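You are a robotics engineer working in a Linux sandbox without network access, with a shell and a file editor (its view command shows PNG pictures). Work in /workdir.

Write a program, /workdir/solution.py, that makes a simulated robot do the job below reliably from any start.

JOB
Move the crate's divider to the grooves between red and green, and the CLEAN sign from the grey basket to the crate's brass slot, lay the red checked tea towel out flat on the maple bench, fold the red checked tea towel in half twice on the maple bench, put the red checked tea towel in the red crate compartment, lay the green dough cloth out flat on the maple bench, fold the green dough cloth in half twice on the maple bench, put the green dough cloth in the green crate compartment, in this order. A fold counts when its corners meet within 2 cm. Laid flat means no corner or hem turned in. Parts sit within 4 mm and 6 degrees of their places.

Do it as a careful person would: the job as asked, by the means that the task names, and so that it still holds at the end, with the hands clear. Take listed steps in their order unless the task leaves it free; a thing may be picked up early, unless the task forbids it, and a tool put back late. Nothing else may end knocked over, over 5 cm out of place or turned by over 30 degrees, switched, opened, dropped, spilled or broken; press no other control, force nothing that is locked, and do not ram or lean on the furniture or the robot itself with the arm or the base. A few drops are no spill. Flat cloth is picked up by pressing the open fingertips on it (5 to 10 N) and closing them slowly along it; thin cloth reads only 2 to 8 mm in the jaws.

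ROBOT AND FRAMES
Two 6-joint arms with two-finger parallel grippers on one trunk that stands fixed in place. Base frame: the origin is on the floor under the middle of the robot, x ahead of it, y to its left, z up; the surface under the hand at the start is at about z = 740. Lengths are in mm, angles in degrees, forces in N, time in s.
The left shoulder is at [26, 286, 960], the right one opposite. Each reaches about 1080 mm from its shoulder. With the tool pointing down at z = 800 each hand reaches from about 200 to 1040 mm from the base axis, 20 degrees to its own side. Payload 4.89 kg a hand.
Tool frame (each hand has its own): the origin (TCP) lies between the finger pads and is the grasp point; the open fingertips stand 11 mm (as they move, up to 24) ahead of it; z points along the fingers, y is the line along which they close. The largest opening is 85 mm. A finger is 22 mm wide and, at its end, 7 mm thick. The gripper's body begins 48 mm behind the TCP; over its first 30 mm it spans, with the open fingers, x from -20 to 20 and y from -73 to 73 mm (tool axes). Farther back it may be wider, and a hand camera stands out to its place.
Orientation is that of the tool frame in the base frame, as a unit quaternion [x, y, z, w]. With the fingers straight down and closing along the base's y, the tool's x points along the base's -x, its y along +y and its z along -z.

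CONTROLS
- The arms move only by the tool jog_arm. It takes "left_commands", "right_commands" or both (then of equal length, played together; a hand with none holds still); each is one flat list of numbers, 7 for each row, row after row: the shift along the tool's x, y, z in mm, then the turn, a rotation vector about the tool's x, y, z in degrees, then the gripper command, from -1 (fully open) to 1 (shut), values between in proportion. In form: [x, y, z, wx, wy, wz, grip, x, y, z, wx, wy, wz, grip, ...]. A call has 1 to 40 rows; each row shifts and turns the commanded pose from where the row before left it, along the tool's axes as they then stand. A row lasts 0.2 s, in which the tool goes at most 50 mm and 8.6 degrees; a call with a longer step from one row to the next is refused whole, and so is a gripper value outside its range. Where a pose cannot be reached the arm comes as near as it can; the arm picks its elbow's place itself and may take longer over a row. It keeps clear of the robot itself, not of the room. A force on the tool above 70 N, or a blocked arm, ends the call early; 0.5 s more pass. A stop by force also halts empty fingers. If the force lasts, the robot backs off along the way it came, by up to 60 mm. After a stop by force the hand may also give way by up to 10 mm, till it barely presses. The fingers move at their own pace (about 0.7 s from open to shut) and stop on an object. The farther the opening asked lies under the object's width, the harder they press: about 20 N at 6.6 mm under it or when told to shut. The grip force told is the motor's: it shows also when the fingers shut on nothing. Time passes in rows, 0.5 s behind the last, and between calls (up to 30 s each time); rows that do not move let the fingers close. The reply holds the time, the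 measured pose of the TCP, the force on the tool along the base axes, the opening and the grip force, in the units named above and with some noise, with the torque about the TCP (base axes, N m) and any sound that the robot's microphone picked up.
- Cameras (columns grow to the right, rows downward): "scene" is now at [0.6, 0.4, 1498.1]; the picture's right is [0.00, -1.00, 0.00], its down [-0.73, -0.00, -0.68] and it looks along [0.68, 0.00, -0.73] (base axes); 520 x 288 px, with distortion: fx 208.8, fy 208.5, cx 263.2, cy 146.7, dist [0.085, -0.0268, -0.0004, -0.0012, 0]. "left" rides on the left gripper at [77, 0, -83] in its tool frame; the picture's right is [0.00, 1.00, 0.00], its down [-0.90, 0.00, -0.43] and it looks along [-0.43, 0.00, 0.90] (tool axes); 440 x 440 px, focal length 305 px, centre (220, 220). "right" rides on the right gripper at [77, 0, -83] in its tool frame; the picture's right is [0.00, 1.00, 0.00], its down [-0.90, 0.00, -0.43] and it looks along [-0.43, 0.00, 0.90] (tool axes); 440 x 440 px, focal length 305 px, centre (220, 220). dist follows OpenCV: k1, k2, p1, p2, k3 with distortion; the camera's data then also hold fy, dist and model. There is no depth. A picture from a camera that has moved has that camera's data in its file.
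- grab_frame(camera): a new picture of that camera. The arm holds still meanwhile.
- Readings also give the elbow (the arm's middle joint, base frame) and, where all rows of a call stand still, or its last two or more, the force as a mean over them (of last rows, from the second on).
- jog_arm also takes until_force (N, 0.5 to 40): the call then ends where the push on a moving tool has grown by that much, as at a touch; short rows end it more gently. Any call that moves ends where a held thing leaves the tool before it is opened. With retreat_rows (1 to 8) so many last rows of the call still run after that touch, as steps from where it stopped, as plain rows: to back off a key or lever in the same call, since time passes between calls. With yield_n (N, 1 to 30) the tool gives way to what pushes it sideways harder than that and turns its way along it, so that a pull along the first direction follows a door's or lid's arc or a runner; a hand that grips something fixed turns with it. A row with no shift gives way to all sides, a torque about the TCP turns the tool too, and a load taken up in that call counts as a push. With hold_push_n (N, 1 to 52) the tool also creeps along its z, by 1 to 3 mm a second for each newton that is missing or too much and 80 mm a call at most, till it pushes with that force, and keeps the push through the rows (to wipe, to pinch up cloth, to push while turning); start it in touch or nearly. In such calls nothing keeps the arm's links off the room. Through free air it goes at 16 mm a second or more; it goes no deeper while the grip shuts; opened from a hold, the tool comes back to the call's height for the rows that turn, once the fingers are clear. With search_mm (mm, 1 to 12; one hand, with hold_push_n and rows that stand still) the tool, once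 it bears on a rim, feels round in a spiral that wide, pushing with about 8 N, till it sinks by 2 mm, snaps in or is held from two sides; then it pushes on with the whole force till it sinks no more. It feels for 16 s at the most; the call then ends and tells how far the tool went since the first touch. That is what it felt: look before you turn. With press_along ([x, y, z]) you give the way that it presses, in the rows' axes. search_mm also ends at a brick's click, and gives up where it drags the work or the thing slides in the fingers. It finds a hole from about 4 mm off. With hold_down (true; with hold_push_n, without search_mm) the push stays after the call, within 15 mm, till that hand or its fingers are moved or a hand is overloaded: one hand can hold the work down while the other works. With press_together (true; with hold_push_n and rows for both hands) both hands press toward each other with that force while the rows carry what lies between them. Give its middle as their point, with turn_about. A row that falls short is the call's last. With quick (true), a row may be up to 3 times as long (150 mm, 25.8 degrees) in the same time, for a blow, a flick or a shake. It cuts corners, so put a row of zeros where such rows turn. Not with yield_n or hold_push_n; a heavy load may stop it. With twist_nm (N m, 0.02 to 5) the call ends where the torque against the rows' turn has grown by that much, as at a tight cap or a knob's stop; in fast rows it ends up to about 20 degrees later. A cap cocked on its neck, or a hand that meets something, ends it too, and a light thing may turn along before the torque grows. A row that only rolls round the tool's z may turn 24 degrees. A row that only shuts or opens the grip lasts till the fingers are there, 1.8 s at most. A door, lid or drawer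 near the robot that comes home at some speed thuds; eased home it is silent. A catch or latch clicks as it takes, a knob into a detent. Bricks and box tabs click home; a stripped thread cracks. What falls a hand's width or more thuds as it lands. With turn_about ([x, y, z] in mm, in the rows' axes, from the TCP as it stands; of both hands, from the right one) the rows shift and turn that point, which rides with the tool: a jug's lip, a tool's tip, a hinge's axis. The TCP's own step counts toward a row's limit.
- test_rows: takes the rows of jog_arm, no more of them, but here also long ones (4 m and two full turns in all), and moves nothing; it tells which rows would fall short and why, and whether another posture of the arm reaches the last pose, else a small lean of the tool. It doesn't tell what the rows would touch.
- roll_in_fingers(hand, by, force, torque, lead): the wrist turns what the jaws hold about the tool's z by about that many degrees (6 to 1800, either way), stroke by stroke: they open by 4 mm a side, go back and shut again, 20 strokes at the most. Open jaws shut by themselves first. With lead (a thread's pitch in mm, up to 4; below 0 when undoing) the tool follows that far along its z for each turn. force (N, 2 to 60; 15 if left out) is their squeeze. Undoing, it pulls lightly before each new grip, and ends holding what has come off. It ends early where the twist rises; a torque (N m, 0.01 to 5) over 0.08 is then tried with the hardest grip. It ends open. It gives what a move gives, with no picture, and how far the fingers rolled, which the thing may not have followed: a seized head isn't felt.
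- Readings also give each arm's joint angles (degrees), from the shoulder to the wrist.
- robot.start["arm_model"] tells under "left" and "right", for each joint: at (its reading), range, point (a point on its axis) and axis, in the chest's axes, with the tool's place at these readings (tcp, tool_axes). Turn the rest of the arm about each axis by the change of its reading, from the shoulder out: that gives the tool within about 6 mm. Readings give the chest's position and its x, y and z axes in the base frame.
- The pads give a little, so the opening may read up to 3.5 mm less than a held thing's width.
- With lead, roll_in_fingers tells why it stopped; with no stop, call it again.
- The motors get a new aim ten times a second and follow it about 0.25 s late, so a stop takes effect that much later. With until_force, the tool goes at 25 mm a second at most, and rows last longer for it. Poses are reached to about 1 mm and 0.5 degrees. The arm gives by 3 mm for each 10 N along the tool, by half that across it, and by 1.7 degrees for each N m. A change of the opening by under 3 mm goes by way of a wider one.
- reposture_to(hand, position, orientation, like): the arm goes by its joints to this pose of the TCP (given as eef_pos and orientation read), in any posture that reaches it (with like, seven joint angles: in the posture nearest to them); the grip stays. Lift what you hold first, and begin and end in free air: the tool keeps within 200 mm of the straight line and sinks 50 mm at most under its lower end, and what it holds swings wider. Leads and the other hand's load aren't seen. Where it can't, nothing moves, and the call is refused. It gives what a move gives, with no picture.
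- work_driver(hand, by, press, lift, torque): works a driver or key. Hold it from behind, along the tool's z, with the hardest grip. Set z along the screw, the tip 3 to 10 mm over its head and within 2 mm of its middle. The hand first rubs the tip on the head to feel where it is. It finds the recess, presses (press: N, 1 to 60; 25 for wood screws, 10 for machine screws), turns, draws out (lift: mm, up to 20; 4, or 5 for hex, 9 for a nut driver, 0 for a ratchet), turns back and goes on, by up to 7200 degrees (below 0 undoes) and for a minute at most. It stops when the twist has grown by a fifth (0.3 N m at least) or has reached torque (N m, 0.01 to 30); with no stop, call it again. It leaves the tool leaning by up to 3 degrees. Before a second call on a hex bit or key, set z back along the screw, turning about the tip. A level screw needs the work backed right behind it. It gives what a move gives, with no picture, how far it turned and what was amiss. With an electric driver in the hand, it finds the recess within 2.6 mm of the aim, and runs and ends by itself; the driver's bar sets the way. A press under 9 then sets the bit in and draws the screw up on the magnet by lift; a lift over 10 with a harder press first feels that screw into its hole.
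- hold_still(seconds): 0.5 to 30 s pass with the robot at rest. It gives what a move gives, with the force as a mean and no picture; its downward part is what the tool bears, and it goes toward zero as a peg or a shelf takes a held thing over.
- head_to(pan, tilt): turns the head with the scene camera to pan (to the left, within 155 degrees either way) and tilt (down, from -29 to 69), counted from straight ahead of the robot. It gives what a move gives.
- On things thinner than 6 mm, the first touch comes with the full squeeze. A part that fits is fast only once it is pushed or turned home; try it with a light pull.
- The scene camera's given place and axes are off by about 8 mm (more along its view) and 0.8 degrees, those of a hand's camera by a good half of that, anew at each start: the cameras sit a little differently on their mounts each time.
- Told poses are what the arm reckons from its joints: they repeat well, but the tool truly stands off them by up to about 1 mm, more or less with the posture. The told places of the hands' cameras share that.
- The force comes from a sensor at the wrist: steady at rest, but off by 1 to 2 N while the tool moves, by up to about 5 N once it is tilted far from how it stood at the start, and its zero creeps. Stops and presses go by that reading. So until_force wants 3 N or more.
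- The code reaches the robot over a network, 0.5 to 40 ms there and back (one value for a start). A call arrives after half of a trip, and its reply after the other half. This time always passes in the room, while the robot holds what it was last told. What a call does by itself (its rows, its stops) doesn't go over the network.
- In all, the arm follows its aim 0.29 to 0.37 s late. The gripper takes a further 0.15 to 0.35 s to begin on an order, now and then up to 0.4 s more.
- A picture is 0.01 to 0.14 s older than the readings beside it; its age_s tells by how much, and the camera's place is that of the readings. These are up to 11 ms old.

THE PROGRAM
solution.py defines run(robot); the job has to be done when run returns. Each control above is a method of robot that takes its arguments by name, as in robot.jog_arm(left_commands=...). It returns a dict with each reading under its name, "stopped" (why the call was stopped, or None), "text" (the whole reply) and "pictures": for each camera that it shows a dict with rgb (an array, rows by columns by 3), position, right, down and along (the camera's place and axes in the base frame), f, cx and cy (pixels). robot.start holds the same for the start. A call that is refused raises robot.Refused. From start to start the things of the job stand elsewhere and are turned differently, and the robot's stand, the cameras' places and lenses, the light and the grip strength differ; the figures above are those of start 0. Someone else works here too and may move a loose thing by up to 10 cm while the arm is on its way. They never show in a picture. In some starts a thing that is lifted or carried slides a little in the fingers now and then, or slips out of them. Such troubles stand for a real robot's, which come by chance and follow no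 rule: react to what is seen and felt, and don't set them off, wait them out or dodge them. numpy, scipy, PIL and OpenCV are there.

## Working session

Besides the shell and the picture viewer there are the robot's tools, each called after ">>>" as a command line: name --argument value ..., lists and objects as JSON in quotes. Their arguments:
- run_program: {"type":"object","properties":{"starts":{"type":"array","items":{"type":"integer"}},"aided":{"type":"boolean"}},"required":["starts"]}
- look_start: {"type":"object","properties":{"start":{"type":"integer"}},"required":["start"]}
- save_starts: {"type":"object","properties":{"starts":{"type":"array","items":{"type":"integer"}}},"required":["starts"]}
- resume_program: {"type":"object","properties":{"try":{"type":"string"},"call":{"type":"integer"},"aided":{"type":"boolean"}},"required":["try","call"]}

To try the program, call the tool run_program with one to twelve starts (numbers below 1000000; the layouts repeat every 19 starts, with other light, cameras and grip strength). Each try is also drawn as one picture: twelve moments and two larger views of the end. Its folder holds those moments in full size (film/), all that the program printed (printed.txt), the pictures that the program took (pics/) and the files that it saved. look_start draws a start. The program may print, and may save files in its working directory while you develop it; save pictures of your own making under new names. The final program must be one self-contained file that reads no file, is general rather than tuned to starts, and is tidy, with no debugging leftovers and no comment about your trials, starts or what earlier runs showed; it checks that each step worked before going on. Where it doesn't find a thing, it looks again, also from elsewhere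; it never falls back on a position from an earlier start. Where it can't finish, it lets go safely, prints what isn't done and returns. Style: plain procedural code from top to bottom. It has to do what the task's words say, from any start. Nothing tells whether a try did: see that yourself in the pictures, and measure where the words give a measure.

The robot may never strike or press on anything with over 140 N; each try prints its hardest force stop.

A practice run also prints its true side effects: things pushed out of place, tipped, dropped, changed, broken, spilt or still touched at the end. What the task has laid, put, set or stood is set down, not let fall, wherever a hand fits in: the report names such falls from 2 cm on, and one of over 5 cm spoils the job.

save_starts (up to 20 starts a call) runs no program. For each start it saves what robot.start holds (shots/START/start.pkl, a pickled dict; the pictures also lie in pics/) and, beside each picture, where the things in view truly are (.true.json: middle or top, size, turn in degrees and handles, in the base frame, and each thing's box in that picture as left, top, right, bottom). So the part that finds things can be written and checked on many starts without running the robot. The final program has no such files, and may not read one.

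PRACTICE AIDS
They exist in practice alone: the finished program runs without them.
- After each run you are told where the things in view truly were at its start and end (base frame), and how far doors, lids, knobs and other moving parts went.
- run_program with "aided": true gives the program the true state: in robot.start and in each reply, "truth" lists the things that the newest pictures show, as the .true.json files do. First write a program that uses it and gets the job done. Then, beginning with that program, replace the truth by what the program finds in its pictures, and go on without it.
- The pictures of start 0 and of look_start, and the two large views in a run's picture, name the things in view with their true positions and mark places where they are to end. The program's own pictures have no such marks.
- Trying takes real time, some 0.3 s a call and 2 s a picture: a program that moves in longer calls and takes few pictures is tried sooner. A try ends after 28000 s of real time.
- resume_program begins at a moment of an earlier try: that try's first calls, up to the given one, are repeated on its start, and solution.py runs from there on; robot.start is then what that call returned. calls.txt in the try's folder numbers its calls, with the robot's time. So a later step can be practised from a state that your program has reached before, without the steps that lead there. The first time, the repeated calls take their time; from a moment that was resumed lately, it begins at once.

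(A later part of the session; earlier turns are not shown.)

View /workdir/v/all0.png

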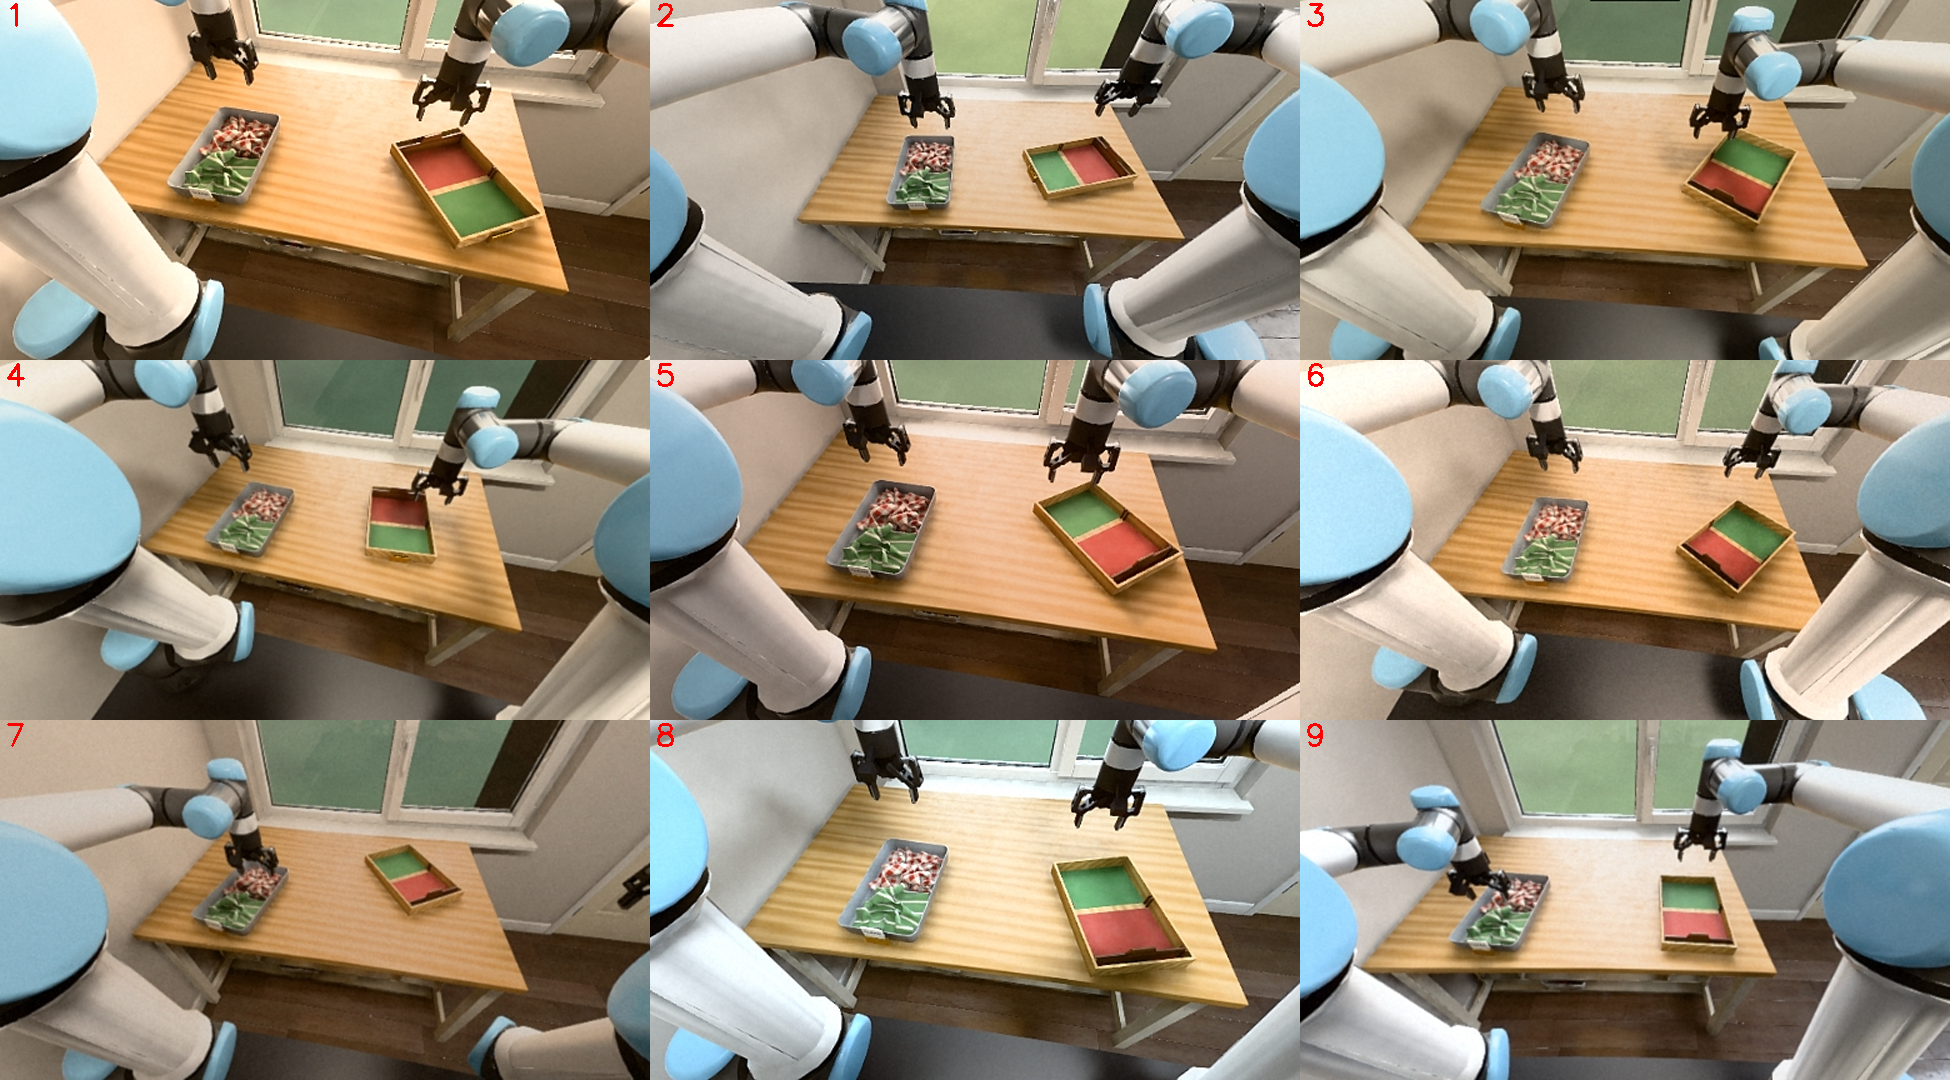

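View /workdir/v/all1.png

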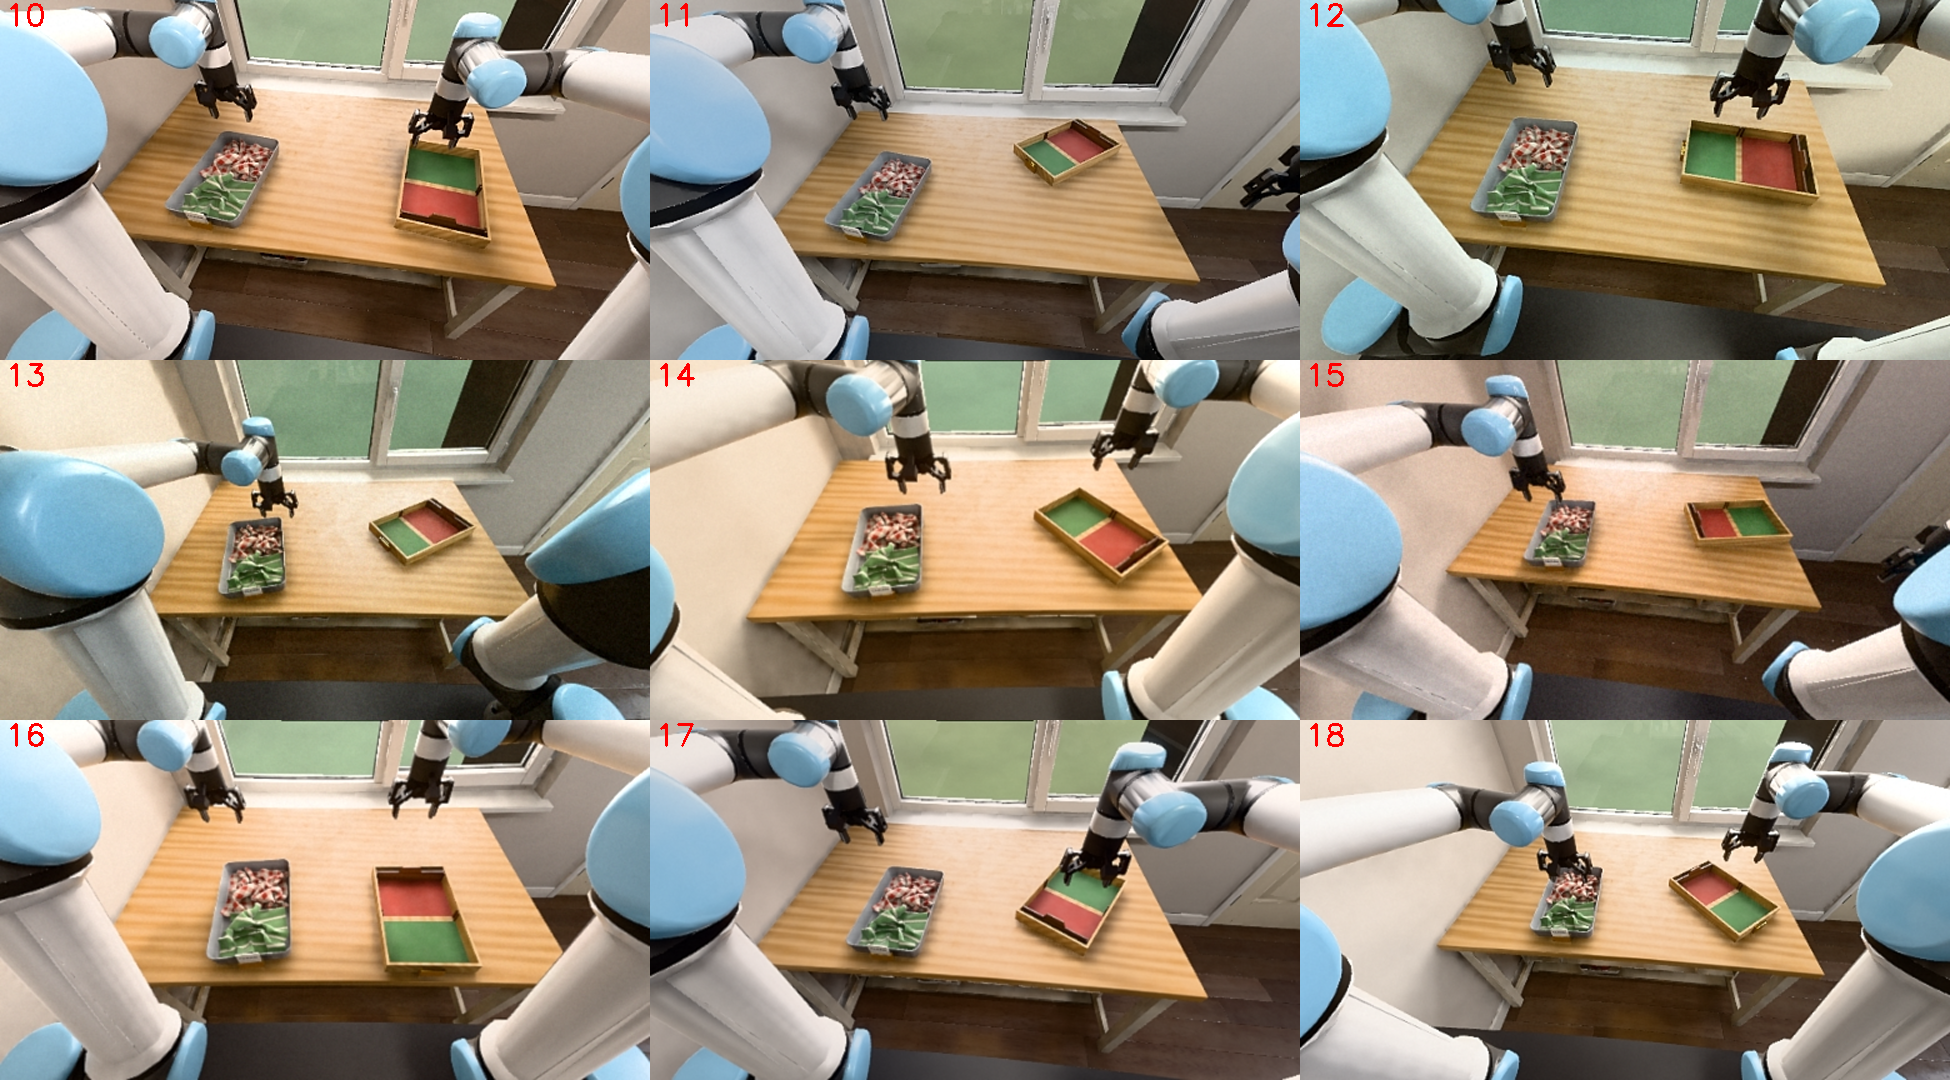

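```bash
cd /workdir; python3 -c "
import json,pickle
for i in range(20):
    t=json.load(open(f'shots/{i}/pics/000_scene.true.json'))
    d=pickle.load(open(f'shots/{i}/start.pkl','rb'))
    print('==',i,d['left_eef_pos'],d['right_eef_pos'],d['head pan, tilt'],d['chest position'],d['left_orientation'],d['pictures']['left']['f'],d['pictures']['scene']['f'])
    for h in t['things']:
        print('  ',h['name'],h.get('centre',h.get('top')),h.get('size'),h.get('yaw'),h.get('foot_top_z',h.get('top_z')),h.get('lies_open',''),h.get('tilt',''))
"; python3 -c "
import sys,pkgutil
print([m.name for m in pkgutil.iter_modules() if 'site-packages' in str(m.module_finder)])"; which gcc g++ cc clang
```

```text
== 0 [628.4, 134.8, 1068.5] [504.0, -321.1, 1041.5] [0.3, 47.3] [0.0, 0.1, 960.1] [0.0, 1.0, 0.0, 0.0] 304.7 208.8
   linen crate [734.0, -473.0, 765.0] [258.0, 401.0, 50.0] 109.0 [740.0, 790.0]  0
   crate divider [576.0, -529.0, 779.0] [241.0, 6.0, 66.0] 109.0 [746.0, 812.0]  0
   clean sign [436.0, 289.0, 781.0] [60.0, 4.0, 70.0] -86.0 [746.0, 816.0]  0
   red checked tea towel [717.0, 308.0, 759.0] None None 796.0 0.32 
   maple bench [810.0, -10.0, 740.0] [1360.0, 830.0] 90.0 None  
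   red crate compartment [641.0, -506.0, 746.0] [244.0, 190.0] 109.0 None  
   green dough cloth [545.0, 298.0, 758.0] None None 798.0 0.45 
   green crate compartment [827.0, -440.0, 746.0] [244.0, 166.0] 109.0 None  
   grey wash basket [629.0, 302.0, 767.0] [235.0, 397.0, 55.0] -86.0 [740.0, 795.0]  0
== 1 [594.0, 382.7, 1074.7] [593.0, -123.9, 1041.6] [12.7, 51.2] [-0.1, -0.0, 960.0] [0.0, 1.0, 0.0, 0.001] 304.7 236.8
   linen crate [664.0, -253.0, 765.0] [258.0, 401.0, 50.0] -59.0 [740.0, 790.0]  0
   crate divider [808.0, -167.0, 779.0] [241.0, 6.0, 66.0] -59.0 [746.0, 812.0]  0
   clean sign [430.0, 476.0, 781.0] [60.0, 4.0, 70.0] -89.0 [746.0, 816.0]  0
   red checked tea towel [711.0, 479.0, 759.0] None None 796.0 0.32 
   maple bench [810.0, 190.0, 740.0] [1360.0, 830.0] 90.0 None  
   red crate compartment [748.0, -203.0, 746.0] [244.0, 190.0] -59.0 None  
   green dough cloth [539.0, 478.0, 758.0] None None 798.0 0.47 
   green crate compartment [578.0, -304.0, 746.0] [244.0, 166.0] -59.0 None  
   grey wash basket [623.0, 478.0, 767.0] [235.0, 397.0, 55.0] -89.0 [740.0, 795.0]  0
== 2 [535.8, 165.0, 1076.8] [605.8, -375.0, 1086.5] [3.1, 51.7] [0.1, -0.0, 960.2] [-0.001, 1.0, 0.0, 0.0] 304.7 175.9
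   linen crate [693.0, -387.0, 765.0] [258.0, 401.0, 50.0] -163.0 [740.0, 790.0]  0
   crate divider [741.0, -547.0, 779.0] [241.0, 6.0, 66.0] -163.0 [746.0, 812.0]  0
   clean sign [432.0, 245.0, 781.0] [60.0, 4.0, 70.0] -87.0 [746.0, 816.0]  0
   red checked tea towel [713.0, 262.0, 759.0] None None 796.0 0.32 
   maple bench [810.0, -10.0, 740.0] [1360.0, 830.0] 90.0 None  
   red crate compartment [722.0, -481.0, 746.0] [244.0, 190.0] -163.0 None  
   green dough cloth [541.0, 252.0, 758.0] None None 798.0 0.46 
   green crate compartment [665.0, -291.0, 746.0] [244.0, 166.0] -163.0 None  
   grey wash basket [625.0, 256.0, 767.0] [235.0, 397.0, 55.0] -87.0 [740.0, 795.0]  0
== 3 [576.8, 234.4, 1065.3] [572.5, -191.6, 1000.1] [3.7, 50.9] [0.1, 0.0, 960.0] [0.0, 1.0, -0.001, 0.0] 304.7 209.6
   linen crate [657.0, -360.0, 765.0] [258.0, 401.0, 50.0] 56.0 [740.0, 790.0]  0
   crate divider [518.0, -267.0, 779.0] [241.0, 6.0, 66.0] 56.0 [746.0, 812.0]  0
   clean sign [387.0, 401.0, 781.0] [60.0, 4.0, 70.0] -102.0 [746.0, 816.0]  0
   red checked tea towel [662.0, 343.0, 759.0] None None 796.0 0.33 
   maple bench [760.0, 40.0, 740.0] [1360.0, 830.0] 90.0 None  
   red crate compartment [575.0, -305.0, 746.0] [244.0, 190.0] 56.0 None  
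   green dough cloth [494.0, 380.0, 758.0] None None 798.0 0.46 
   green crate compartment [740.0, -415.0, 746.0] [244.0, 166.0] 56.0 None  
   grey wash basket [576.0, 361.0, 767.0] [235.0, 397.0, 55.0] -102.0 [740.0, 795.0]  0
== 4 [514.8, 441.3, 1094.3] [642.4, -162.7, 986.6] [14.4, 51.1] [0.0, -0.0, 960.1] [-0.004, 1.0, -0.001, 0.0] 304.7 182.3
   linen crate [749.0, -103.0, 765.0] [258.0, 401.0, 50.0] -85.0 [740.0, 790.0]  0
   crate divider [916.0, -88.0, 779.0] [241.0, 6.0, 66.0] -85.0 [746.0, 812.0]  0
   clean sign [425.0, 514.0, 781.0] [60.0, 4.0, 70.0] -92.0 [746.0, 816.0]  0
   red checked tea towel [706.0, 504.0, 759.0] None None 796.0 0.32 
   maple bench [810.0, 190.0, 740.0] [1360.0, 830.0] 90.0 None  
   red crate compartment [848.0, -94.0, 746.0] [244.0, 190.0] -85.0 None  
   green dough cloth [535.0, 511.0, 758.0] None None 798.0 0.46 
   green crate compartment [650.0, -111.0, 746.0] [244.0, 166.0] -85.0 None  
   grey wash basket [618.0, 507.0, 767.0] [235.0, 397.0, 55.0] -92.0 [740.0, 795.0]  0
== 5 [578.9, 338.4, 1046.0] [545.2, -128.9, 1067.2] [8.8, 51.1] [-0.3, 0.0, 959.9] [0.0, 1.0, 0.0, 0.0] 304.7 232.9
   linen crate [684.0, -294.0, 765.0] [258.0, 401.0, 50.0] 127.0 [740.0, 790.0]  0
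   crate divider [550.0, -394.0, 779.0] [241.0, 6.0, 66.0] 127.0 [746.0, 812.0]  0
   clean sign [390.0, 407.0, 781.0] [60.0, 4.0, 70.0] -92.0 [746.0, 816.0]  0
   red checked tea towel [671.0, 397.0, 759.0] None None 796.0 0.32 
   maple bench [760.0, 140.0, 740.0] [1360.0, 830.0] 90.0 None  
   red crate compartment [605.0, -353.0, 746.0] [244.0, 190.0] 127.0 None  
   green dough cloth [499.0, 404.0, 758.0] None None 798.0 0.46 
   green crate compartment [764.0, -234.0, 746.0] [244.0, 166.0] 127.0 None  
   grey wash basket [583.0, 400.0, 767.0] [235.0, 397.0, 55.0] -92.0 [740.0, 795.0]  0
== 6 [574.5, 278.3, 1063.8] [665.2, -290.2, 1022.9] [6.3, 53.2] [0.0, 0.0, 960.2] [0.0, 1.0, 0.0, 0.0] 304.7 184.2
   linen crate [594.0, -353.0, 765.0] [258.0, 401.0, 50.0] 48.0 [740.0, 790.0]  0
   crate divider [470.0, -240.0, 779.0] [241.0, 6.0, 66.0] 48.0 [746.0, 812.0]  0
   clean sign [336.0, 366.0, 781.0] [60.0, 4.0, 70.0] -89.0 [746.0, 816.0]  0
   red checked tea towel [617.0, 372.0, 759.0] None None 796.0 0.32 
   maple bench [710.0, 90.0, 740.0] [1360.0, 830.0] 90.0 None  
   red crate compartment [521.0, -287.0, 746.0] [244.0, 190.0] 48.0 None  
   green dough cloth [445.0, 369.0, 758.0] None None 798.0 0.46 
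   green crate compartment [668.0, -420.0, 746.0] [244.0, 166.0] 48.0 None  
   grey wash basket [529.0, 370.0, 767.0] [235.0, 397.0, 55.0] -89.0 [740.0, 795.0]  0
== 7 [536.8, 322.9, 1023.7] [436.2, -562.4, 1130.6] [8.4, 46.7] [-0.1, 0.1, 959.9] [0.0, 1.0, 0.0, -0.001] 304.7 194.9
   linen crate [923.0, -213.0, 765.0] [258.0, 401.0, 50.0] 121.0 [740.0, 790.0]  0
   crate divider [780.0, -300.0, 779.0] [241.0, 6.0, 66.0] 121.0 [746.0, 812.0]  0
   clean sign [485.0, 515.0, 781.0] [60.0, 4.0, 70.0] -100.0 [746.0, 816.0]  0
   red checked tea towel [762.0, 464.0, 759.0] None None 796.0 0.33 
   maple bench [860.0, 140.0, 740.0] [1360.0, 830.0] 90.0 None  
   red crate compartment [839.0, -264.0, 746.0] [244.0, 190.0] 121.0 None  
   green dough cloth [593.0, 497.0, 758.0] None None 798.0 0.46 
   green crate compartment [1008.0, -162.0, 746.0] [244.0, 166.0] 121.0 None  
   grey wash basket [675.0, 480.0, 767.0] [235.0, 397.0, 55.0] -100.0 [740.0, 795.0]  0
== 8 [589.1, 299.0, 1087.2] [622.7, -193.3, 1027.5] [7.3, 52.3] [-0.1, 0.1, 959.9] [0.0, 1.0, 0.0, 0.0] 304.7 225.0
   linen crate [578.0, -307.0, 765.0] [258.0, 401.0, 50.0] 105.0 [740.0, 790.0]  0
   crate divider [416.0, -349.0, 779.0] [241.0, 6.0, 66.0] 105.0 [746.0, 812.0]  0
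   clean sign [376.0, 369.0, 781.0] [60.0, 4.0, 70.0] -93.0 [746.0, 816.0]  0
   red checked tea towel [657.0, 354.0, 759.0] None None 796.0 0.32 
   maple bench [760.0, 90.0, 740.0] [1360.0, 830.0] 90.0 None  
   red crate compartment [482.0, -332.0, 746.0] [244.0, 190.0] 105.0 None  
   green dough cloth [486.0, 364.0, 758.0] None None 798.0 0.46 
   green crate compartment [674.0, -282.0, 746.0] [244.0, 166.0] 105.0 None  
   grey wash basket [569.0, 359.0, 767.0] [235.0, 397.0, 55.0] -93.0 [740.0, 795.0]  0
== 9 [524.9, 413.3, 989.8] [638.3, -201.7, 1061.2] [0.4, 45.3] [0.0, 0.0, 960.0] [0.0, 1.0, 0.0, 0.0] 304.7 197.7
   linen crate [706.0, -254.0, 765.0] [258.0, 401.0, 50.0] 87.0 [740.0, 790.0]  0
   crate divider [538.0, -246.0, 779.0] [241.0, 6.0, 66.0] 87.0 [746.0, 812.0]  0
   clean sign [490.0, 505.0, 781.0] [60.0, 4.0, 70.0] -95.0 [746.0, 816.0]  0
   red checked tea towel [770.0, 482.0, 759.0] None None 796.0 0.32 
   maple bench [860.0, 190.0, 740.0] [1360.0, 830.0] 90.0 None  
   red crate compartment [607.0, -249.0, 746.0] [244.0, 190.0] 87.0 None  
   green dough cloth [598.0, 497.0, 758.0] None None 798.0 0.46 
   green crate compartment [805.0, -258.0, 746.0] [244.0, 166.0] 87.0 None  
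   grey wash basket [682.0, 489.0, 767.0] [235.0, 397.0, 55.0] -95.0 [740.0, 795.0]  0
== 10 [621.9, 355.4, 1026.1] [621.4, -195.6, 993.3] [8.0, 48.8] [0.1, -0.1, 960.1] [0.0, 1.0, 0.001, 0.0] 304.7 224.7
   linen crate [685.0, -289.0, 765.0] [258.0, 401.0, 50.0] 82.0 [740.0, 790.0]  0
   crate divider [519.0, -266.0, 779.0] [241.0, 6.0, 66.0] 82.0 [746.0, 812.0]  0
   clean sign [431.0, 454.0, 781.0] [60.0, 4.0, 70.0] -96.0 [746.0, 816.0]  0
   red checked tea towel [710.0, 423.0, 759.0] None None 796.0 0.32 
   maple bench [810.0, 140.0, 740.0] [1360.0, 830.0] 90.0 None  
   red crate compartment [587.0, -275.0, 746.0] [244.0, 190.0] 82.0 None  
   green dough cloth [539.0, 443.0, 758.0] None None 798.0 0.47 
   green crate compartment [783.0, -303.0, 746.0] [244.0, 166.0] 82.0 None  
   grey wash basket [623.0, 433.0, 767.0] [235.0, 397.0, 55.0] -96.0 [740.0, 795.0]  0
== 11 [661.4, 392.2, 1075.0] [430.8, -592.1, 1032.7] [4.6, 46.6] [-0.0, -0.0, 960.1] [0.0, 1.0, 0.0, 0.0] 304.7 200.4
   linen crate [943.0, -299.0, 765.0] [258.0, 401.0, 50.0] -144.0 [740.0, 790.0]  0
   crate divider [1042.0, -434.0, 779.0] [241.0, 6.0, 66.0] -144.0 [746.0, 812.0]  0
   clean sign [434.0, 453.0, 781.0] [60.0, 4.0, 70.0] -100.0 [746.0, 816.0]  0
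   red checked tea towel [710.0, 403.0, 759.0] None None 796.0 0.33 
   maple bench [810.0, 90.0, 740.0] [1360.0, 830.0] 90.0 None  
   red crate compartment [1001.0, -379.0, 746.0] [244.0, 190.0] -144.0 None  
   green dough cloth [541.0, 435.0, 758.0] None None 798.0 0.46 
   green crate compartment [884.0, -219.0, 746.0] [244.0, 166.0] -144.0 None  
   grey wash basket [623.0, 419.0, 767.0] [235.0, 397.0, 55.0] -100.0 [740.0, 795.0]  0
== 12 [611.3, 338.1, 1035.4] [530.9, -180.1, 1049.0] [6.3, 54.1] [0.2, -0.1, 960.0] [0.0, 1.0, 0.0, 0.0] 304.7 224.3
   linen crate [649.0, -293.0, 765.0] [258.0, 401.0, 50.0] 174.0 [740.0, 790.0]  0
   crate divider [631.0, -459.0, 779.0] [241.0, 6.0, 66.0] 174.0 [746.0, 812.0]  0
   clean sign [339.0, 385.0, 781.0] [60.0, 4.0, 70.0] -89.0 [746.0, 816.0]  0
   red checked tea towel [620.0, 389.0, 759.0] None None 796.0 0.32 
   maple bench [710.0, 90.0, 740.0] [1360.0, 830.0] 90.0 None  
   red crate compartment [639.0, -391.0, 746.0] [244.0, 190.0] 174.0 None  
   green dough cloth [448.0, 388.0, 758.0] None None 798.0 0.46 
   green crate compartment [659.0, -194.0, 746.0] [244.0, 166.0] 174.0 None  
   grey wash basket [532.0, 388.0, 767.0] [235.0, 397.0, 55.0] -89.0 [740.0, 795.0]  0
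== 13 [625.4, 196.7, 990.9] [367.4, -641.2, 1002.2] [0.9, 47.3] [-0.1, -0.1, 960.2] [0.0, 1.0, 0.0, 0.0] 304.7 185.1
   linen crate [796.0, -393.0, 765.0] [258.0, 401.0, 50.0] -151.0 [740.0, 790.0]  0
   crate divider [877.0, -540.0, 779.0] [241.0, 6.0, 66.0] -151.0 [746.0, 812.0]  0
   clean sign [440.0, 290.0, 781.0] [60.0, 4.0, 70.0] -79.0 [746.0, 816.0]  0
   red checked tea towel [716.0, 342.0, 759.0] None None 796.0 0.32 
   maple bench [810.0, -10.0, 740.0] [1360.0, 830.0] 90.0 None  
   red crate compartment [844.0, -480.0, 746.0] [244.0, 190.0] -151.0 None  
   green dough cloth [547.0, 312.0, 758.0] None None 798.0 0.46 
   green crate compartment [748.0, -306.0, 746.0] [244.0, 166.0] -151.0 None  
   grey wash basket [629.0, 326.0, 767.0] [235.0, 397.0, 55.0] -79.0 [740.0, 795.0]  0
== 14 [544.1, 132.8, 1084.7] [638.3, -375.0, 1081.4] [-1.4, 48.0] [-0.1, -0.1, 959.9] [0.0, 1.0, 0.001, 0.0] 304.7 214.5
   linen crate [710.0, -444.0, 765.0] [258.0, 401.0, 50.0] 124.0 [740.0, 790.0]  0
   crate divider [572.0, -538.0, 779.0] [241.0, 6.0, 66.0] 124.0 [746.0, 812.0]  0
   clean sign [434.0, 292.0, 781.0] [60.0, 4.0, 70.0] -84.0 [746.0, 816.0]  0
   red checked tea towel [714.0, 320.0, 759.0] None None 796.0 0.33 
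   maple bench [810.0, -10.0, 740.0] [1360.0, 830.0] 90.0 None  
   red crate compartment [629.0, -499.0, 746.0] [244.0, 190.0] 124.0 None  
   green dough cloth [542.0, 304.0, 758.0] None None 798.0 0.46 
   green crate compartment [792.0, -387.0, 746.0] [244.0, 166.0] 124.0 None  
   grey wash basket [626.0, 312.0, 767.0] [235.0, 397.0, 55.0] -84.0 [740.0, 795.0]  0
== 15 [566.2, 335.4, 1062.1] [412.7, -598.7, 1016.0] [6.0, 46.7] [-0.1, -0.2, 960.1] [0.001, 1.0, 0.0, -0.001] 304.7 186.9
   linen crate [879.0, -377.0, 765.0] [258.0, 401.0, 50.0] 10.0 [740.0, 790.0]  0
   crate divider [850.0, -212.0, 779.0] [241.0, 6.0, 66.0] 10.0 [746.0, 812.0]  0
   clean sign [531.0, 363.0, 781.0] [60.0, 4.0, 70.0] -86.0 [746.0, 816.0]  0
   red checked tea towel [812.0, 384.0, 759.0] None None 796.0 0.32 
   maple bench [910.0, 90.0, 740.0] [1360.0, 830.0] 90.0 None  
   red crate compartment [862.0, -280.0, 746.0] [244.0, 190.0] 10.0 None  
   green dough cloth [640.0, 372.0, 758.0] None None 798.0 0.46 
   green crate compartment [896.0, -475.0, 746.0] [244.0, 166.0] 10.0 None  
   grey wash basket [724.0, 378.0, 767.0] [235.0, 397.0, 55.0] -86.0 [740.0, 795.0]  0
== 16 [673.0, 306.2, 1003.9] [619.4, -224.0, 1058.4] [0.3, 53.5] [-0.1, -0.2, 960.0] [0.0, 1.0, -0.001, 0.001] 304.7 212.6
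   linen crate [502.0, -292.0, 765.0] [258.0, 401.0, 50.0] -90.0 [740.0, 790.0]  0
   crate divider [670.0, -292.0, 779.0] [241.0, 6.0, 66.0] -90.0 [746.0, 812.0]  0
   clean sign [331.0, 221.0, 781.0] [60.0, 4.0, 70.0] -84.0 [746.0, 816.0]  0
   red checked tea towel [610.0, 250.0, 759.0] None None 796.0 0.32 
   maple bench [710.0, -10.0, 740.0] [1360.0, 830.0] 90.0 None  
   red crate compartment [601.0, -292.0, 746.0] [244.0, 190.0] -90.0 None  
   green dough cloth [439.0, 233.0, 758.0] None None 798.0 0.47 
   green crate compartment [403.0, -292.0, 746.0] [244.0, 166.0] -90.0 None  
   grey wash basket [523.0, 241.0, 767.0] [235.0, 397.0, 55.0] -84.0 [740.0, 795.0]  0
== 17 [601.8, 382.9, 1067.9] [518.7, -213.3, 1033.6] [5.1, 47.6] [-0.1, -0.1, 959.9] [0.001, 1.0, 0.0, 0.001] 304.7 210.8
   linen crate [724.0, -281.0, 765.0] [258.0, 401.0, 50.0] 57.0 [740.0, 790.0]  0
   crate divider [583.0, -190.0, 779.0] [241.0, 6.0, 66.0] 57.0 [746.0, 812.0]  0
   clean sign [426.0, 359.0, 781.0] [60.0, 4.0, 70.0] -93.0 [746.0, 816.0]  0
   red checked tea towel [707.0, 343.0, 759.0] None None 796.0 0.32 
   maple bench [810.0, 90.0, 740.0] [1360.0, 830.0] 90.0 None  
   red crate compartment [641.0, -227.0, 746.0] [244.0, 190.0] 57.0 None  
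   green dough cloth [535.0, 354.0, 758.0] None None 798.0 0.46 
   green crate compartment [808.0, -335.0, 746.0] [244.0, 166.0] 57.0 None  
   grey wash basket [619.0, 348.0, 767.0] [235.0, 397.0, 55.0] -93.0 [740.0, 795.0]  0
== 18 [517.1, 217.0, 1036.6] [646.7, -314.2, 1054.1] [4.1, 46.2] [0.1, 0.1, 960.0] [0.0, 1.0, 0.0, 0.0] 304.7 185.9
   linen crate [765.0, -359.0, 765.0] [258.0, 401.0, 50.0] -51.0 [740.0, 790.0]  0
   crate divider [896.0, -255.0, 779.0] [241.0, 6.0, 66.0] -51.0 [746.0, 812.0]  0
   clean sign [488.0, 286.0, 781.0] [60.0, 4.0, 70.0] -88.0 [746.0, 816.0]  0
   red checked tea towel [770.0, 296.0, 759.0] None None 796.0 0.32 
   maple bench [860.0, 40.0, 740.0] [1360.0, 830.0] 90.0 None  
   red crate compartment [842.0, -298.0, 746.0] [244.0, 190.0] -51.0 None  
   green dough cloth [598.0, 291.0, 758.0] None None 798.0 0.46 
   green crate compartment [688.0, -421.0, 746.0] [244.0, 166.0] -51.0 None  
   grey wash basket [681.0, 293.0, 767.0] [235.0, 397.0, 55.0] -88.0 [740.0, 795.0]  0
== 19 [600.3, 233.2, 1030.5] [646.7, -411.4, 1029.2] [-2.9, 50.0] [-0.0, 0.1, 960.0] [0.0, 1.0, 0.0, 0.0] 304.7 197.8
   linen crate [734.0, -473.0, 765.0] [258.0, 401.0, 50.0] 109.0 [740.0, 790.0]  0
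   crate divider [576.0, -529.0, 779.0] [241.0, 6.0, 66.0] 109.0 [746.0, 812.0]  0
   clean sign [436.0, 289.0, 781.0] [60.0, 4.0, 70.0] -86.0 [746.0, 816.0]  0
   red checked tea towel [717.0, 308.0, 759.0] None None 796.0 0.32 
   maple bench [810.0, -10.0, 740.0] [1360.0, 830.0] 90.0 None  
   red crate compartment [641.0, -506.0, 746.0] [244.0, 190.0] 109.0 None  
   green dough cloth [545.0, 298.0, 758.0] None None 798.0 0.45 
   green crate compartment [827.0, -440.0, 746.0] [244.0, 166.0] 109.0 None  
   grey wash basket [629.0, 302.0, 767.0] [235.0, 397.0, 55.0] -86.0 [740.0, 795.0]  0
['OpenGL', 'PIL', 'absl', 'etils', 'fsspec', 'glfw', 'importlib_resources', 'mujoco', 'numpy', 'scipy', 'typing_extensions', 'zipp']which: no gcc in (/usr/local/sbin:/usr/local/bin:/usr/sbin:/usr/bin:/sbin:/bin)
which: no g++ in (/usr/local/sbin:/usr/local/bin:/usr/sbin:/usr/bin:/sbin:/bin)
which: no cc in (/usr/local/sbin:/usr/local/bin:/usr/sbin:/usr/bin:/sbin:/bin)
which: no clang in (/usr/local/sbin:/usr/local/bin:/usr/sbin:/usr/bin:/sbin:/bin)
```

```bash
mkdir -p /workdir/src /workdir/exp; cd /workdir; cat > exp/base0.py <<'EOF'
import time, pickle
import numpy as np, cv2
from scipy.spatial.transform import Rotation as Rot
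HANDS=("left","right")
S={}
def tool(yaw=0.0, lean=0.0, toward=0.0):
    R=Rot.from_euler('z',yaw,degrees=True).as_matrix()@np.diag([-1.,1,-1])
    a=np.radians(toward)
    return Rot.from_rotvec(np.radians(lean)*np.array([np.sin(a),-np.cos(a),0])).as_matrix()@R
def note(r):
    S['r']=r
    if 'truth' in r and r['truth']: S['truth']=r['truth']
    return r
def meas(h):
    r=S['r']; return np.array(r[h+'_eef_pos'],float),Rot.from_quat(r[h+'_orientation']).as_matrix()
def init(robot):
    S['robot']=robot; note(robot.start); S['n']=0
    S['cmd']={h:meas(h) for h in HANDS}
    S['grip']={h:(1.0 if robot.start[h+'_gripper_force']>3 else 1-2*min(85,robot.start[h+'_opening'])/85) for h in HANDS}
def G(w): return float(np.clip(1-2*w/85,-1,1))
def go(step=40,turn=8,n=None,wait=0,**kw):
    opts={k:v for k,v in kw.items() if k not in HANDS}
    tg={h:kw[h] for h in HANDS if h in kw}
    N=n or 1; T={}
    for h,t in tg.items():
        p0,R0=S['cmd'][h]; t=list(t)+[None]*3
        p1=p0 if t[0] is None else np.array(t[0],float); R1=R0 if t[1] is None else t[1]
        g=S['grip'][h] if t[2] is None else G(t[2])
        w=Rot.from_matrix(R0.T@R1).as_rotvec(degrees=True)
        N=max(N,int(np.ceil(np.linalg.norm(p1-p0)/step)),int(np.ceil(np.linalg.norm(w)/turn)))
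        T[h]=(p0,R0,p1,R1,w,g)
    rows={}
    for h,(p0,R0,p1,R1,w,g) in T.items():
        rr=[]
        for i in range(N):
            R=R0@Rot.from_rotvec(w*i/N,degrees=True).as_matrix()
            rr.append([*(R.T@(p1-p0)/N),*(w/N),S['grip'][h]+(g-S['grip'][h])*(i+1)/N])
        rr+=[[0]*6+[g]]*wait
        rows[h]=np.array(rr); rows[h][:,6]=np.clip(rows[h][:,6],-1,1); S['cmd'][h]=(p1,R1); S['grip'][h]=g
    for i in range(0,N+wait,40):
        t0=time.time()
        r=note(S['robot'].jog_arm(**{h+'_commands':[float(x) for x in v[i:i+40].ravel()] for h,v in rows.items()},**opts))
        print('go %d rows %.1fs clk %.1f'%(min(40,N+wait-i),time.time()-t0,r['clock']),r['stopped'],[(h,r[h+'_eef_pos'],np.round(S['cmd'][h][0],1).tolist(),r[h+'_wrist_force'],r[h+'_opening'],r[h+'_gripper_force']) for h in rows])
        if r['stopped']: break
    if r['stopped'] or opts:
        for h in rows: S['cmd'][h]=meas(h)
    return r
def pic(c,name=None):
    t0=time.time()
    r=S['robot'].grab_frame(camera=c)
    if r.get('truth'): S['truth']=r['truth']
    p=dict(r['pictures'][c]); p['truth']=r.get('truth')
    if c in HANDS: p['tcp']=meas(c)
    S['n']+=1
    pickle.dump(p,open('p%03d_%s.pkl'%(S['n'],name or c),'wb'))
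    print('pic',S['n'],c,name,'%.1fs'%(time.time()-t0))
    return p
def thing(n):
    t=S['truth']; t=t['things'] if isinstance(t,dict) else t
    for x in t:
        if x['name']==n: return x
def aim(target,dist,yaw,tilt):
    a=np.radians(yaw); R=tool(yaw,tilt-25.4,yaw)
    along=R@np.array([-0.4293,0,0.9032])
    return np.array(target,float)-dist*along-R@np.array([77,0,-82.5]),R
EOF
cat > exp/e1.py <<'EOF'
def run(robot):
    init(robot)
    print(robot.start.keys()); print(robot.start['truth'])
    r=go(left=aim([436,289,781],230,4,40),right=aim([734,-473,750],450,19,0))
    print(r['text']); print(r.keys(), r['pictures'].keys())
    r=robot.grab_frame(camera='left'); print(r['text'],r.keys())
    pic('left');pic('right')
    go(left=aim([436,289,800],190,94,0),right=aim([926,-407,780],200,19+90,0))
    pic('left');pic('right')
    go(left=aim([436,289,790],200,94,35),right=aim([926,-407,780],220,19+120,35))
    pic('left');pic('right')
    go(left=aim([630,300,760],420,4,0),right=aim([706,-354,770],220,19+90,35))
    pic('left');pic('right')
    go(right=aim([576,-529,779],300,19,30))
    pic('right')
    go(right=aim([706,-354,780],190,19,0))
    pic('right')
    pic('scene')
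    print(robot.test_rows(right_commands=[-500,0,0,0,0,0,-1]))
EOF
cat exp/base0.py exp/e1.py > solution.py
```

```text
(no output)
```

>>> run_program --starts '[0]' --aided true

```text
start 0: the program ran to its end; ended at 18 s after 19 calls; force stops 0; side effects: none; picture: runs/002_start0/film.png
truly, at the start (base frame, mm): linen crate middle [734.0, -473.0, 765.0], turned 109.0 degrees; crate divider middle [576.0, -529.0, 779.0], turned 109.0 degrees; clean sign middle [436.0, 289.0, 781.0], turned -86.0 degrees; red checked tea towel middle [717.0, 308.0, 759.0], its own corners [[808.0, 422.0, 746.0], [613.0, 412.0, 768.0], [653.0, 195.0, 747.0], [811.0, 207.0, 749.0]], 32% lying open; maple bench top [810.0, -10.0, 740.0], turned 90.0 degrees; red crate compartment top [641.0, -506.0, 746.0], turned 109.0 degrees; green dough cloth middle [545.0, 298.0, 758.0], its own corners [[617.0, 385.0, 767.0], [445.0, 386.0, 753.0], [459.0, 193.0, 745.0], [645.0, 208.0, 745.0]], 45% lying open; green crate compartment top [827.0, -440.0, 746.0], turned 109.0 degrees; grey wash basket middle [629.0, 302.0, 767.0], turned -86.0 degrees
truly, at the end (base frame, mm): linen crate middle [734.0, -473.0, 765.0], turned 109.0 degrees; crate divider middle [576.0, -529.0, 779.0], turned 109.0 degrees; clean sign middle [436.0, 289.0, 781.0], turned -86.0 degrees; red checked tea towel middle [717.0, 308.0, 759.0], its own corners [[808.0, 422.0, 746.0], [613.0, 412.0, 768.0], [653.0, 195.0, 747.0], [811.0, 207.0, 749.0]], 32% lying open; maple bench top [810.0, -10.0, 740.0], turned 90.0 degrees; red crate compartment top [641.0, -506.0, 746.0], turned 109.0 degrees; green dough cloth middle [545.0, 298.0, 758.0], its own corners [[617.0, 385.0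, 767.0], [445.0, 386.0, 753.0], [459.0, 193.0, 745.0], [645.0, 208.0, 745.0]], 45% lying open; green crate compartment top [827.0, -440.0, 746.0], turned 109.0 degrees; grey wash basket middle [629.0, 302.0, 767.0], turned -86.0 degrees
 None 0.5s
pic 6 right None 0.5s
go 12 rows 1.7s clk 11.3 None [('left', [663.2, 302.7, 1071.9], [663.9, 302.4, 1072.5], [-0.7, 0.5, 0.0], 85.2, 0.1), ('right', [715.1, -369.2, 865.8], [717.9, -388.6, 881.7], [0.5, -0.2, 0.1], 85.2, 0.1)]
pic 7 left None 0.6s
pic 8 right None 0.3s
go 12 rows 1.8s clk 14.4 None [('right', [498.0, -515.0, 946.8], [512.9, -550.7, 962.7], [-0.2, -0.1, 0.3], 85.2, 0.0)]
pic 9 right None 0.5s
go 9 rows 1.6s clk 17.8 None [('right', [738.5, -327.3, 845.7], [738.2, -342.9, 862.5], [-0.7, 0.9, -0.9], 85.2, 0.1)]
pic 10 right None 0.6s
pic 11 scene None 0.4s
{'stopped': None, 'text': 'right hand would fall short: row 1 (row 1: joint 3 at its end (1 is at the shoulder); short by 351.0 mm and 0.0 degrees; no clear posture reaches the last pose from here)', 'right hand would fall short': 'row 1 (row 1: joint 3 at its end (1 is at the shoulder); short by 351.0 mm and 0.0 degrees; no clear posture reaches the last pose from here)', 'truth': [{'name': 'linen crate', 'centre': [734.0, -473.0, 765.0], 'size': [258.0, 401.0, 50.0], 'yaw': 109.0, 'tilt': 0, 'foot_top_z': [740.0, 790.0]}, {'name': 'crate divider', 'centre': [576.0, -529.0, 779.0], 'size': [241.0, 6.0, 66.0], 'yaw': 109.0, 'tilt': 0, 'foot_top_z': [746.0, 812.0]}, {'name': 'clean sign', 'centre': [436.0, 289.0, 781.0], 'size': [60.0, 4.0, 70.0], 'yaw': -86.0, 'tilt': 0, 'foot_top_z': [746.0, 816.0]}, {'name': 'red checked tea towel', 'centre': [717.0, 308.0, 759.0], 'corners': [[613.0, 412.0, 768.0], [642.0, 201.0, 750.0], [811.0, 207.0, 749.0], [808.0, 422.0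, 746.0]], 'top_z': 796.0, 'own_corners': [[808.0, 422.0, 746.0], [613.0, 412.0, 768.0], [653.0, 195.0, 747.0], [811.0, 207.0, 749.0]], 'lies_open': 0.32}, {'name': 'maple bench', 'top': [810.0, -10.0, 740.0], 'size': [1360.0, 830.0], 'yaw': 90.0}, {'name': 'red crate compartment', 'top': [641.0, -506.0, 746.0], 'size': [244.0, 190.0], 'yaw': 109.0}, {'name': 'green dough cloth', 'centre': [545.0, 298.0, 758.0], 'corners': [[445.0, 386.0, 753.0], [459.0, 193.0, 745.0], [645.0, 208.0, 745.0], [617.0, 385.0, 767.0]], 'top_z': 798.0, 'own_corners': [[617.0, 385.0, 767.0], [445.0, 386.0, 753.0], [459.0, 193.0, 745.0], [645.0, 208.0, 745.0]], 'lies_open': 0.45}, {'name': 'green crate compartment', 'top': [827.0, -440.0, 746.0], 'size': [244.0, 166.0], 'yaw': 109.0}, {'name': 'grey wash basket', 'centre': [629.0, 302.0, 767.0], 'size': [235.0, 397.0, 55.0], 'yaw': -86.0, 'tilt': 0, 'foot_top_z': [740.0, 795.0]}], 'pictures': {}}
```

```bash
cd /workdir; ls -R runs/002_start0; cut -c1-330 runs/002_start0/printed.txt; cut -c1-200 runs/002_start0/calls.txt
cat > mont.py <<'EOF'
import sys,pickle,cv2,numpy as np,os
def load(f):
    if f.endswith('.pkl'): return pickle.load(open(f,'rb'))['rgb'][...,::-1].copy()
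    return cv2.imread(f)
def mont(ims,out,cols=4,size=480,names=None):
    T=[]
    for i,im in enumerate(ims):
        s=size/max(im.shape[:2]); im=cv2.resize(im,None,fx=s,fy=s,interpolation=cv2.INTER_CUBIC if s>1 else cv2.INTER_AREA)
        if im.ndim==2: im=cv2.cvtColor(im,cv2.COLOR_GRAY2BGR)
        if names:
            cv2.putText(im,names[i],(3,15),0,.5,(0,0,0),3);cv2.putText(im,names[i],(3,15),0,.5,(255,255,0),1)
        T.append(im)
    H=max(t.shape[0] for t in T); W=max(t.shape[1] for t in T)
    T=[np.pad(t,((0,H-t.shape[0]),(0,W-t.shape[1]),(0,0))) for t in T]
    cols=min(cols,len(T))
    while len(T)%cols: T.append(np.zeros_like(T[0]))
    cv2.imwrite(out,np.vstack([np.hstack(T[i:i+cols]) for i in range(0,len(T),cols)]))
if __name__=='__main__':
    fs=sys.argv[3:]
    mont([load(f) for f in fs],'/workdir/v/m.png',int(sys.argv[1]),int(sys.argv[2]),[os.path.basename(f)[:-4] for f in fs])
EOF
python3 mont.py 3 640 $(find runs/002_start0 -name 'p00[1-9]*.pkl'|sort)
```

```text
runs/002_start0:
calls.txt
film
film.png
p001_left.pkl
p002_right.pkl
p003_left.pkl
p004_right.pkl
p005_left.pkl
p006_right.pkl
p007_left.pkl
p008_right.pkl
p009_right.pkl
p010_right.pkl
p011_scene.pkl
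pics
printed.txt
solution.py

runs/002_start0/film:
00_0s.png
01_0s.png
02_6s.png
03_6s.png
04_11s.png
05_11s.png
06_18s.png
07_18s.png
08_18s.png
09_18s.png
10_18s.png
11_18s.png

runs/002_start0/pics:
000_left.json
000_left.png
000_right.json
000_right.png
000_scene.json
000_scene.png
002_left.json
002_left.png
003_left.json
003_left.png
004_right.json
004_right.png
007_left.json
007_left.png
008_right.json
008_right.png
010_left.json
010_left.png
011_right.json
011_right.png
014_left.json
014_left.png
015_right.json
015_right.png
017_right.json
017_right.png
020_right.json
020_right.png
021_scene.json
021_scene.png
dict_keys(['stopped', 'text', 'clock', 'left_eef_pos', 'left_orientation', 'left_wrist_force', 'left_moment', 'left_opening', 'left_gripper_force', 'left_joint angles', 'left_elbow', 'right_eef_pos', 'right_orientation', 'right_wrist_force', 'right_moment', 'right_opening', 'right_gripper_force', 'right_joint angles', 'right_elb
[{'name': 'linen crate', 'centre': [734.0, -473.0, 765.0], 'size': [258.0, 401.0, 50.0], 'yaw': 109.0, 'tilt': 0, 'foot_top_z': [740.0, 790.0]}, {'name': 'crate divider', 'centre': [576.0, -529.0, 779.0], 'size': [241.0, 6.0, 66.0], 'yaw': 109.0, 'tilt': 0, 'foot_top_z': [746.0, 812.0]}, {'name': 'clean sign', 'centre': [436.0, 
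go 9 rows 1.3s clk 2.5 None [('left', [383.5, 285.3, 896.3], [383.5, 285.3, 896.7], [-0.5, -0.2, -0.4], 85.2, 0.1), ('right', [765.9, -461.4, 1092.3], [766.1, -461.9, 1092.5], [-0.7, 0.7, -0.4], 85.2, 0.2)]
clock: 2.5
left_eef_pos: [383.5, 285.3, 896.3]
left_orientation: [-0.033, 0.991, 0.002, 0.127]
left_wrist_force: [-0.5, -0.2, -0.4]
left_moment: [0.05, -0.06, 0.03]
left_opening: 85.2
left_gripper_force: 0.1
left_joint angles: [0.8, -17.1, 0.0, 148.8, 146.3, 90.9, 4.5]
left_elbow: [-65.0, 415.0, 1366.0]
right_eef_pos: [765.9, -461.4, 1092.3]
right_orientation: [-0.163, 0.962, -0.035, -0.214]
right_wrist_force: [-0.7, 0.7, -0.4]
right_moment: [-0.11, -0.06, 0.05]
right_opening: 85.2
right_gripper_force: 0.2
right_joint angles: [-10.2, 49.9, 0.0, 23.0, 50.6, 101.9, -27.1]
right_elbow: [380.8, -471.0, 1234.1]
left joints allow a turn about the tool's z of: [180.0, -170.0]
right joints allow a turn about the tool's z of: [200.0, -140.0]
chest position: [0.0, 0.2, 960.1]
chest axes: [[1.0, 0.0001, 0.0], [-0.0001, 1.0, -0.0001], [0.0, 0.0001, 1.0]]
head pan, tilt: [0.3, 47.3]
dict_keys(['stopped', 'text', 'clock', 'left_eef_pos', 'left_orientation', 'left_wrist_force', 'left_moment', 'left_opening', 'left_gripper_force', 'left_joint angles', 'left_elbow', 'right_eef_pos', 'right_orientation', 'right_wrist_force', 'right_moment', 'right_opening', 'right_gripper_force', 'right_joint angles', 'right_elb
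taken dict_keys(['stopped', 'text', 'taken', 'truth', 'pictures'])
pic 1 left None 0.4s
pic 2 right None 0.4s
go 13 rows 1.9s clk 5.9 None [('left', [433.6, 323.1, 882.0], [433.6, 323.0, 882.5], [-0.3, 0.2, -0.2], 85.2, 0.0), ('right', [915.3, -374.5, 872.4], [914.9, -374.8, 872.5], [-1.1, -0.4, 0.8], 85.2, 0.0)]
pic 3 left None 0.7s
pic 4 right None 0.4s
go 6 rows 1.1s clk 8.0 None [('left', [438.2, 263.3, 885.3], [437.8, 264.0, 885.3], [-0.4, 1.0, -0.2], 85.2, 0.0), ('right', [948.1, -424.2, 888.9], [953.6, -431.0, 891.7], [0.3, -0.2, 0.0], 85.2, 0.0)]
pic 5 left None 0.5s
pic 6 right None 0.5s
go 12 rows 1.7s clk 11.3 None [('left', [663.2, 302.7, 1071.9], [663.9, 302.4, 1072.5], [-0.7, 0.5, 0.0], 85.2, 0.1), ('right', [715.1, -369.2, 865.8], [717.9, -388.6, 881.7], [0.5, -0.2, 0.1], 85.2, 0.1)]
pic 7 left None 0.6s
pic 8 right None 0.3s
go 12 rows 1.8s clk 14.4 None [('right', [498.0, -515.0, 946.8], [512.9, -550.7, 962.7], [-0.2, -0.1, 0.3], 85.2, 0.0)]
pic 9 right None 0.5s
go 9 rows 1.6s clk 17.8 None [('right', [738.5, -327.3, 845.7], [738.2, -342.9, 862.5], [-0.7, 0.9, -0.9], 85.2, 0.1)]
pic 10 right None 0.6s
pic 11 scene None 0.4s
{'stopped': None, 'text': 'right hand would fall short: row 1 (row 1: joint 3 at its end (1 is at the shoulder); short by 351.0 mm and 0.0 degrees; no clear posture reaches the last pose from here)', 'right hand would fall short': 'row 1 (row 1: joint 3 at its end (1 is at the shoulder); short by 351.0 mm and 0.0 degrees; no cle
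1 2.5 s jog_arm
2 2.5 s grab_frame
3 2.5 s grab_frame
4 2.6 s grab_frame
5 5.9 s jog_arm
6 5.9 s grab_frame
7 5.9 s grab_frame
8 8.0 s jog_arm
9 8.0 s grab_frame
10 8.1 s grab_frame
11 11.3 s jog_arm
12 11.3 s grab_frame
13 11.3 s grab_frame
14 14.4 s jog_arm
15 14.4 s grab_frame
16 17.8 s jog_arm
17 17.9 s grab_frame
18 17.9 s grab_frame
19 17.9 s test_rows
```

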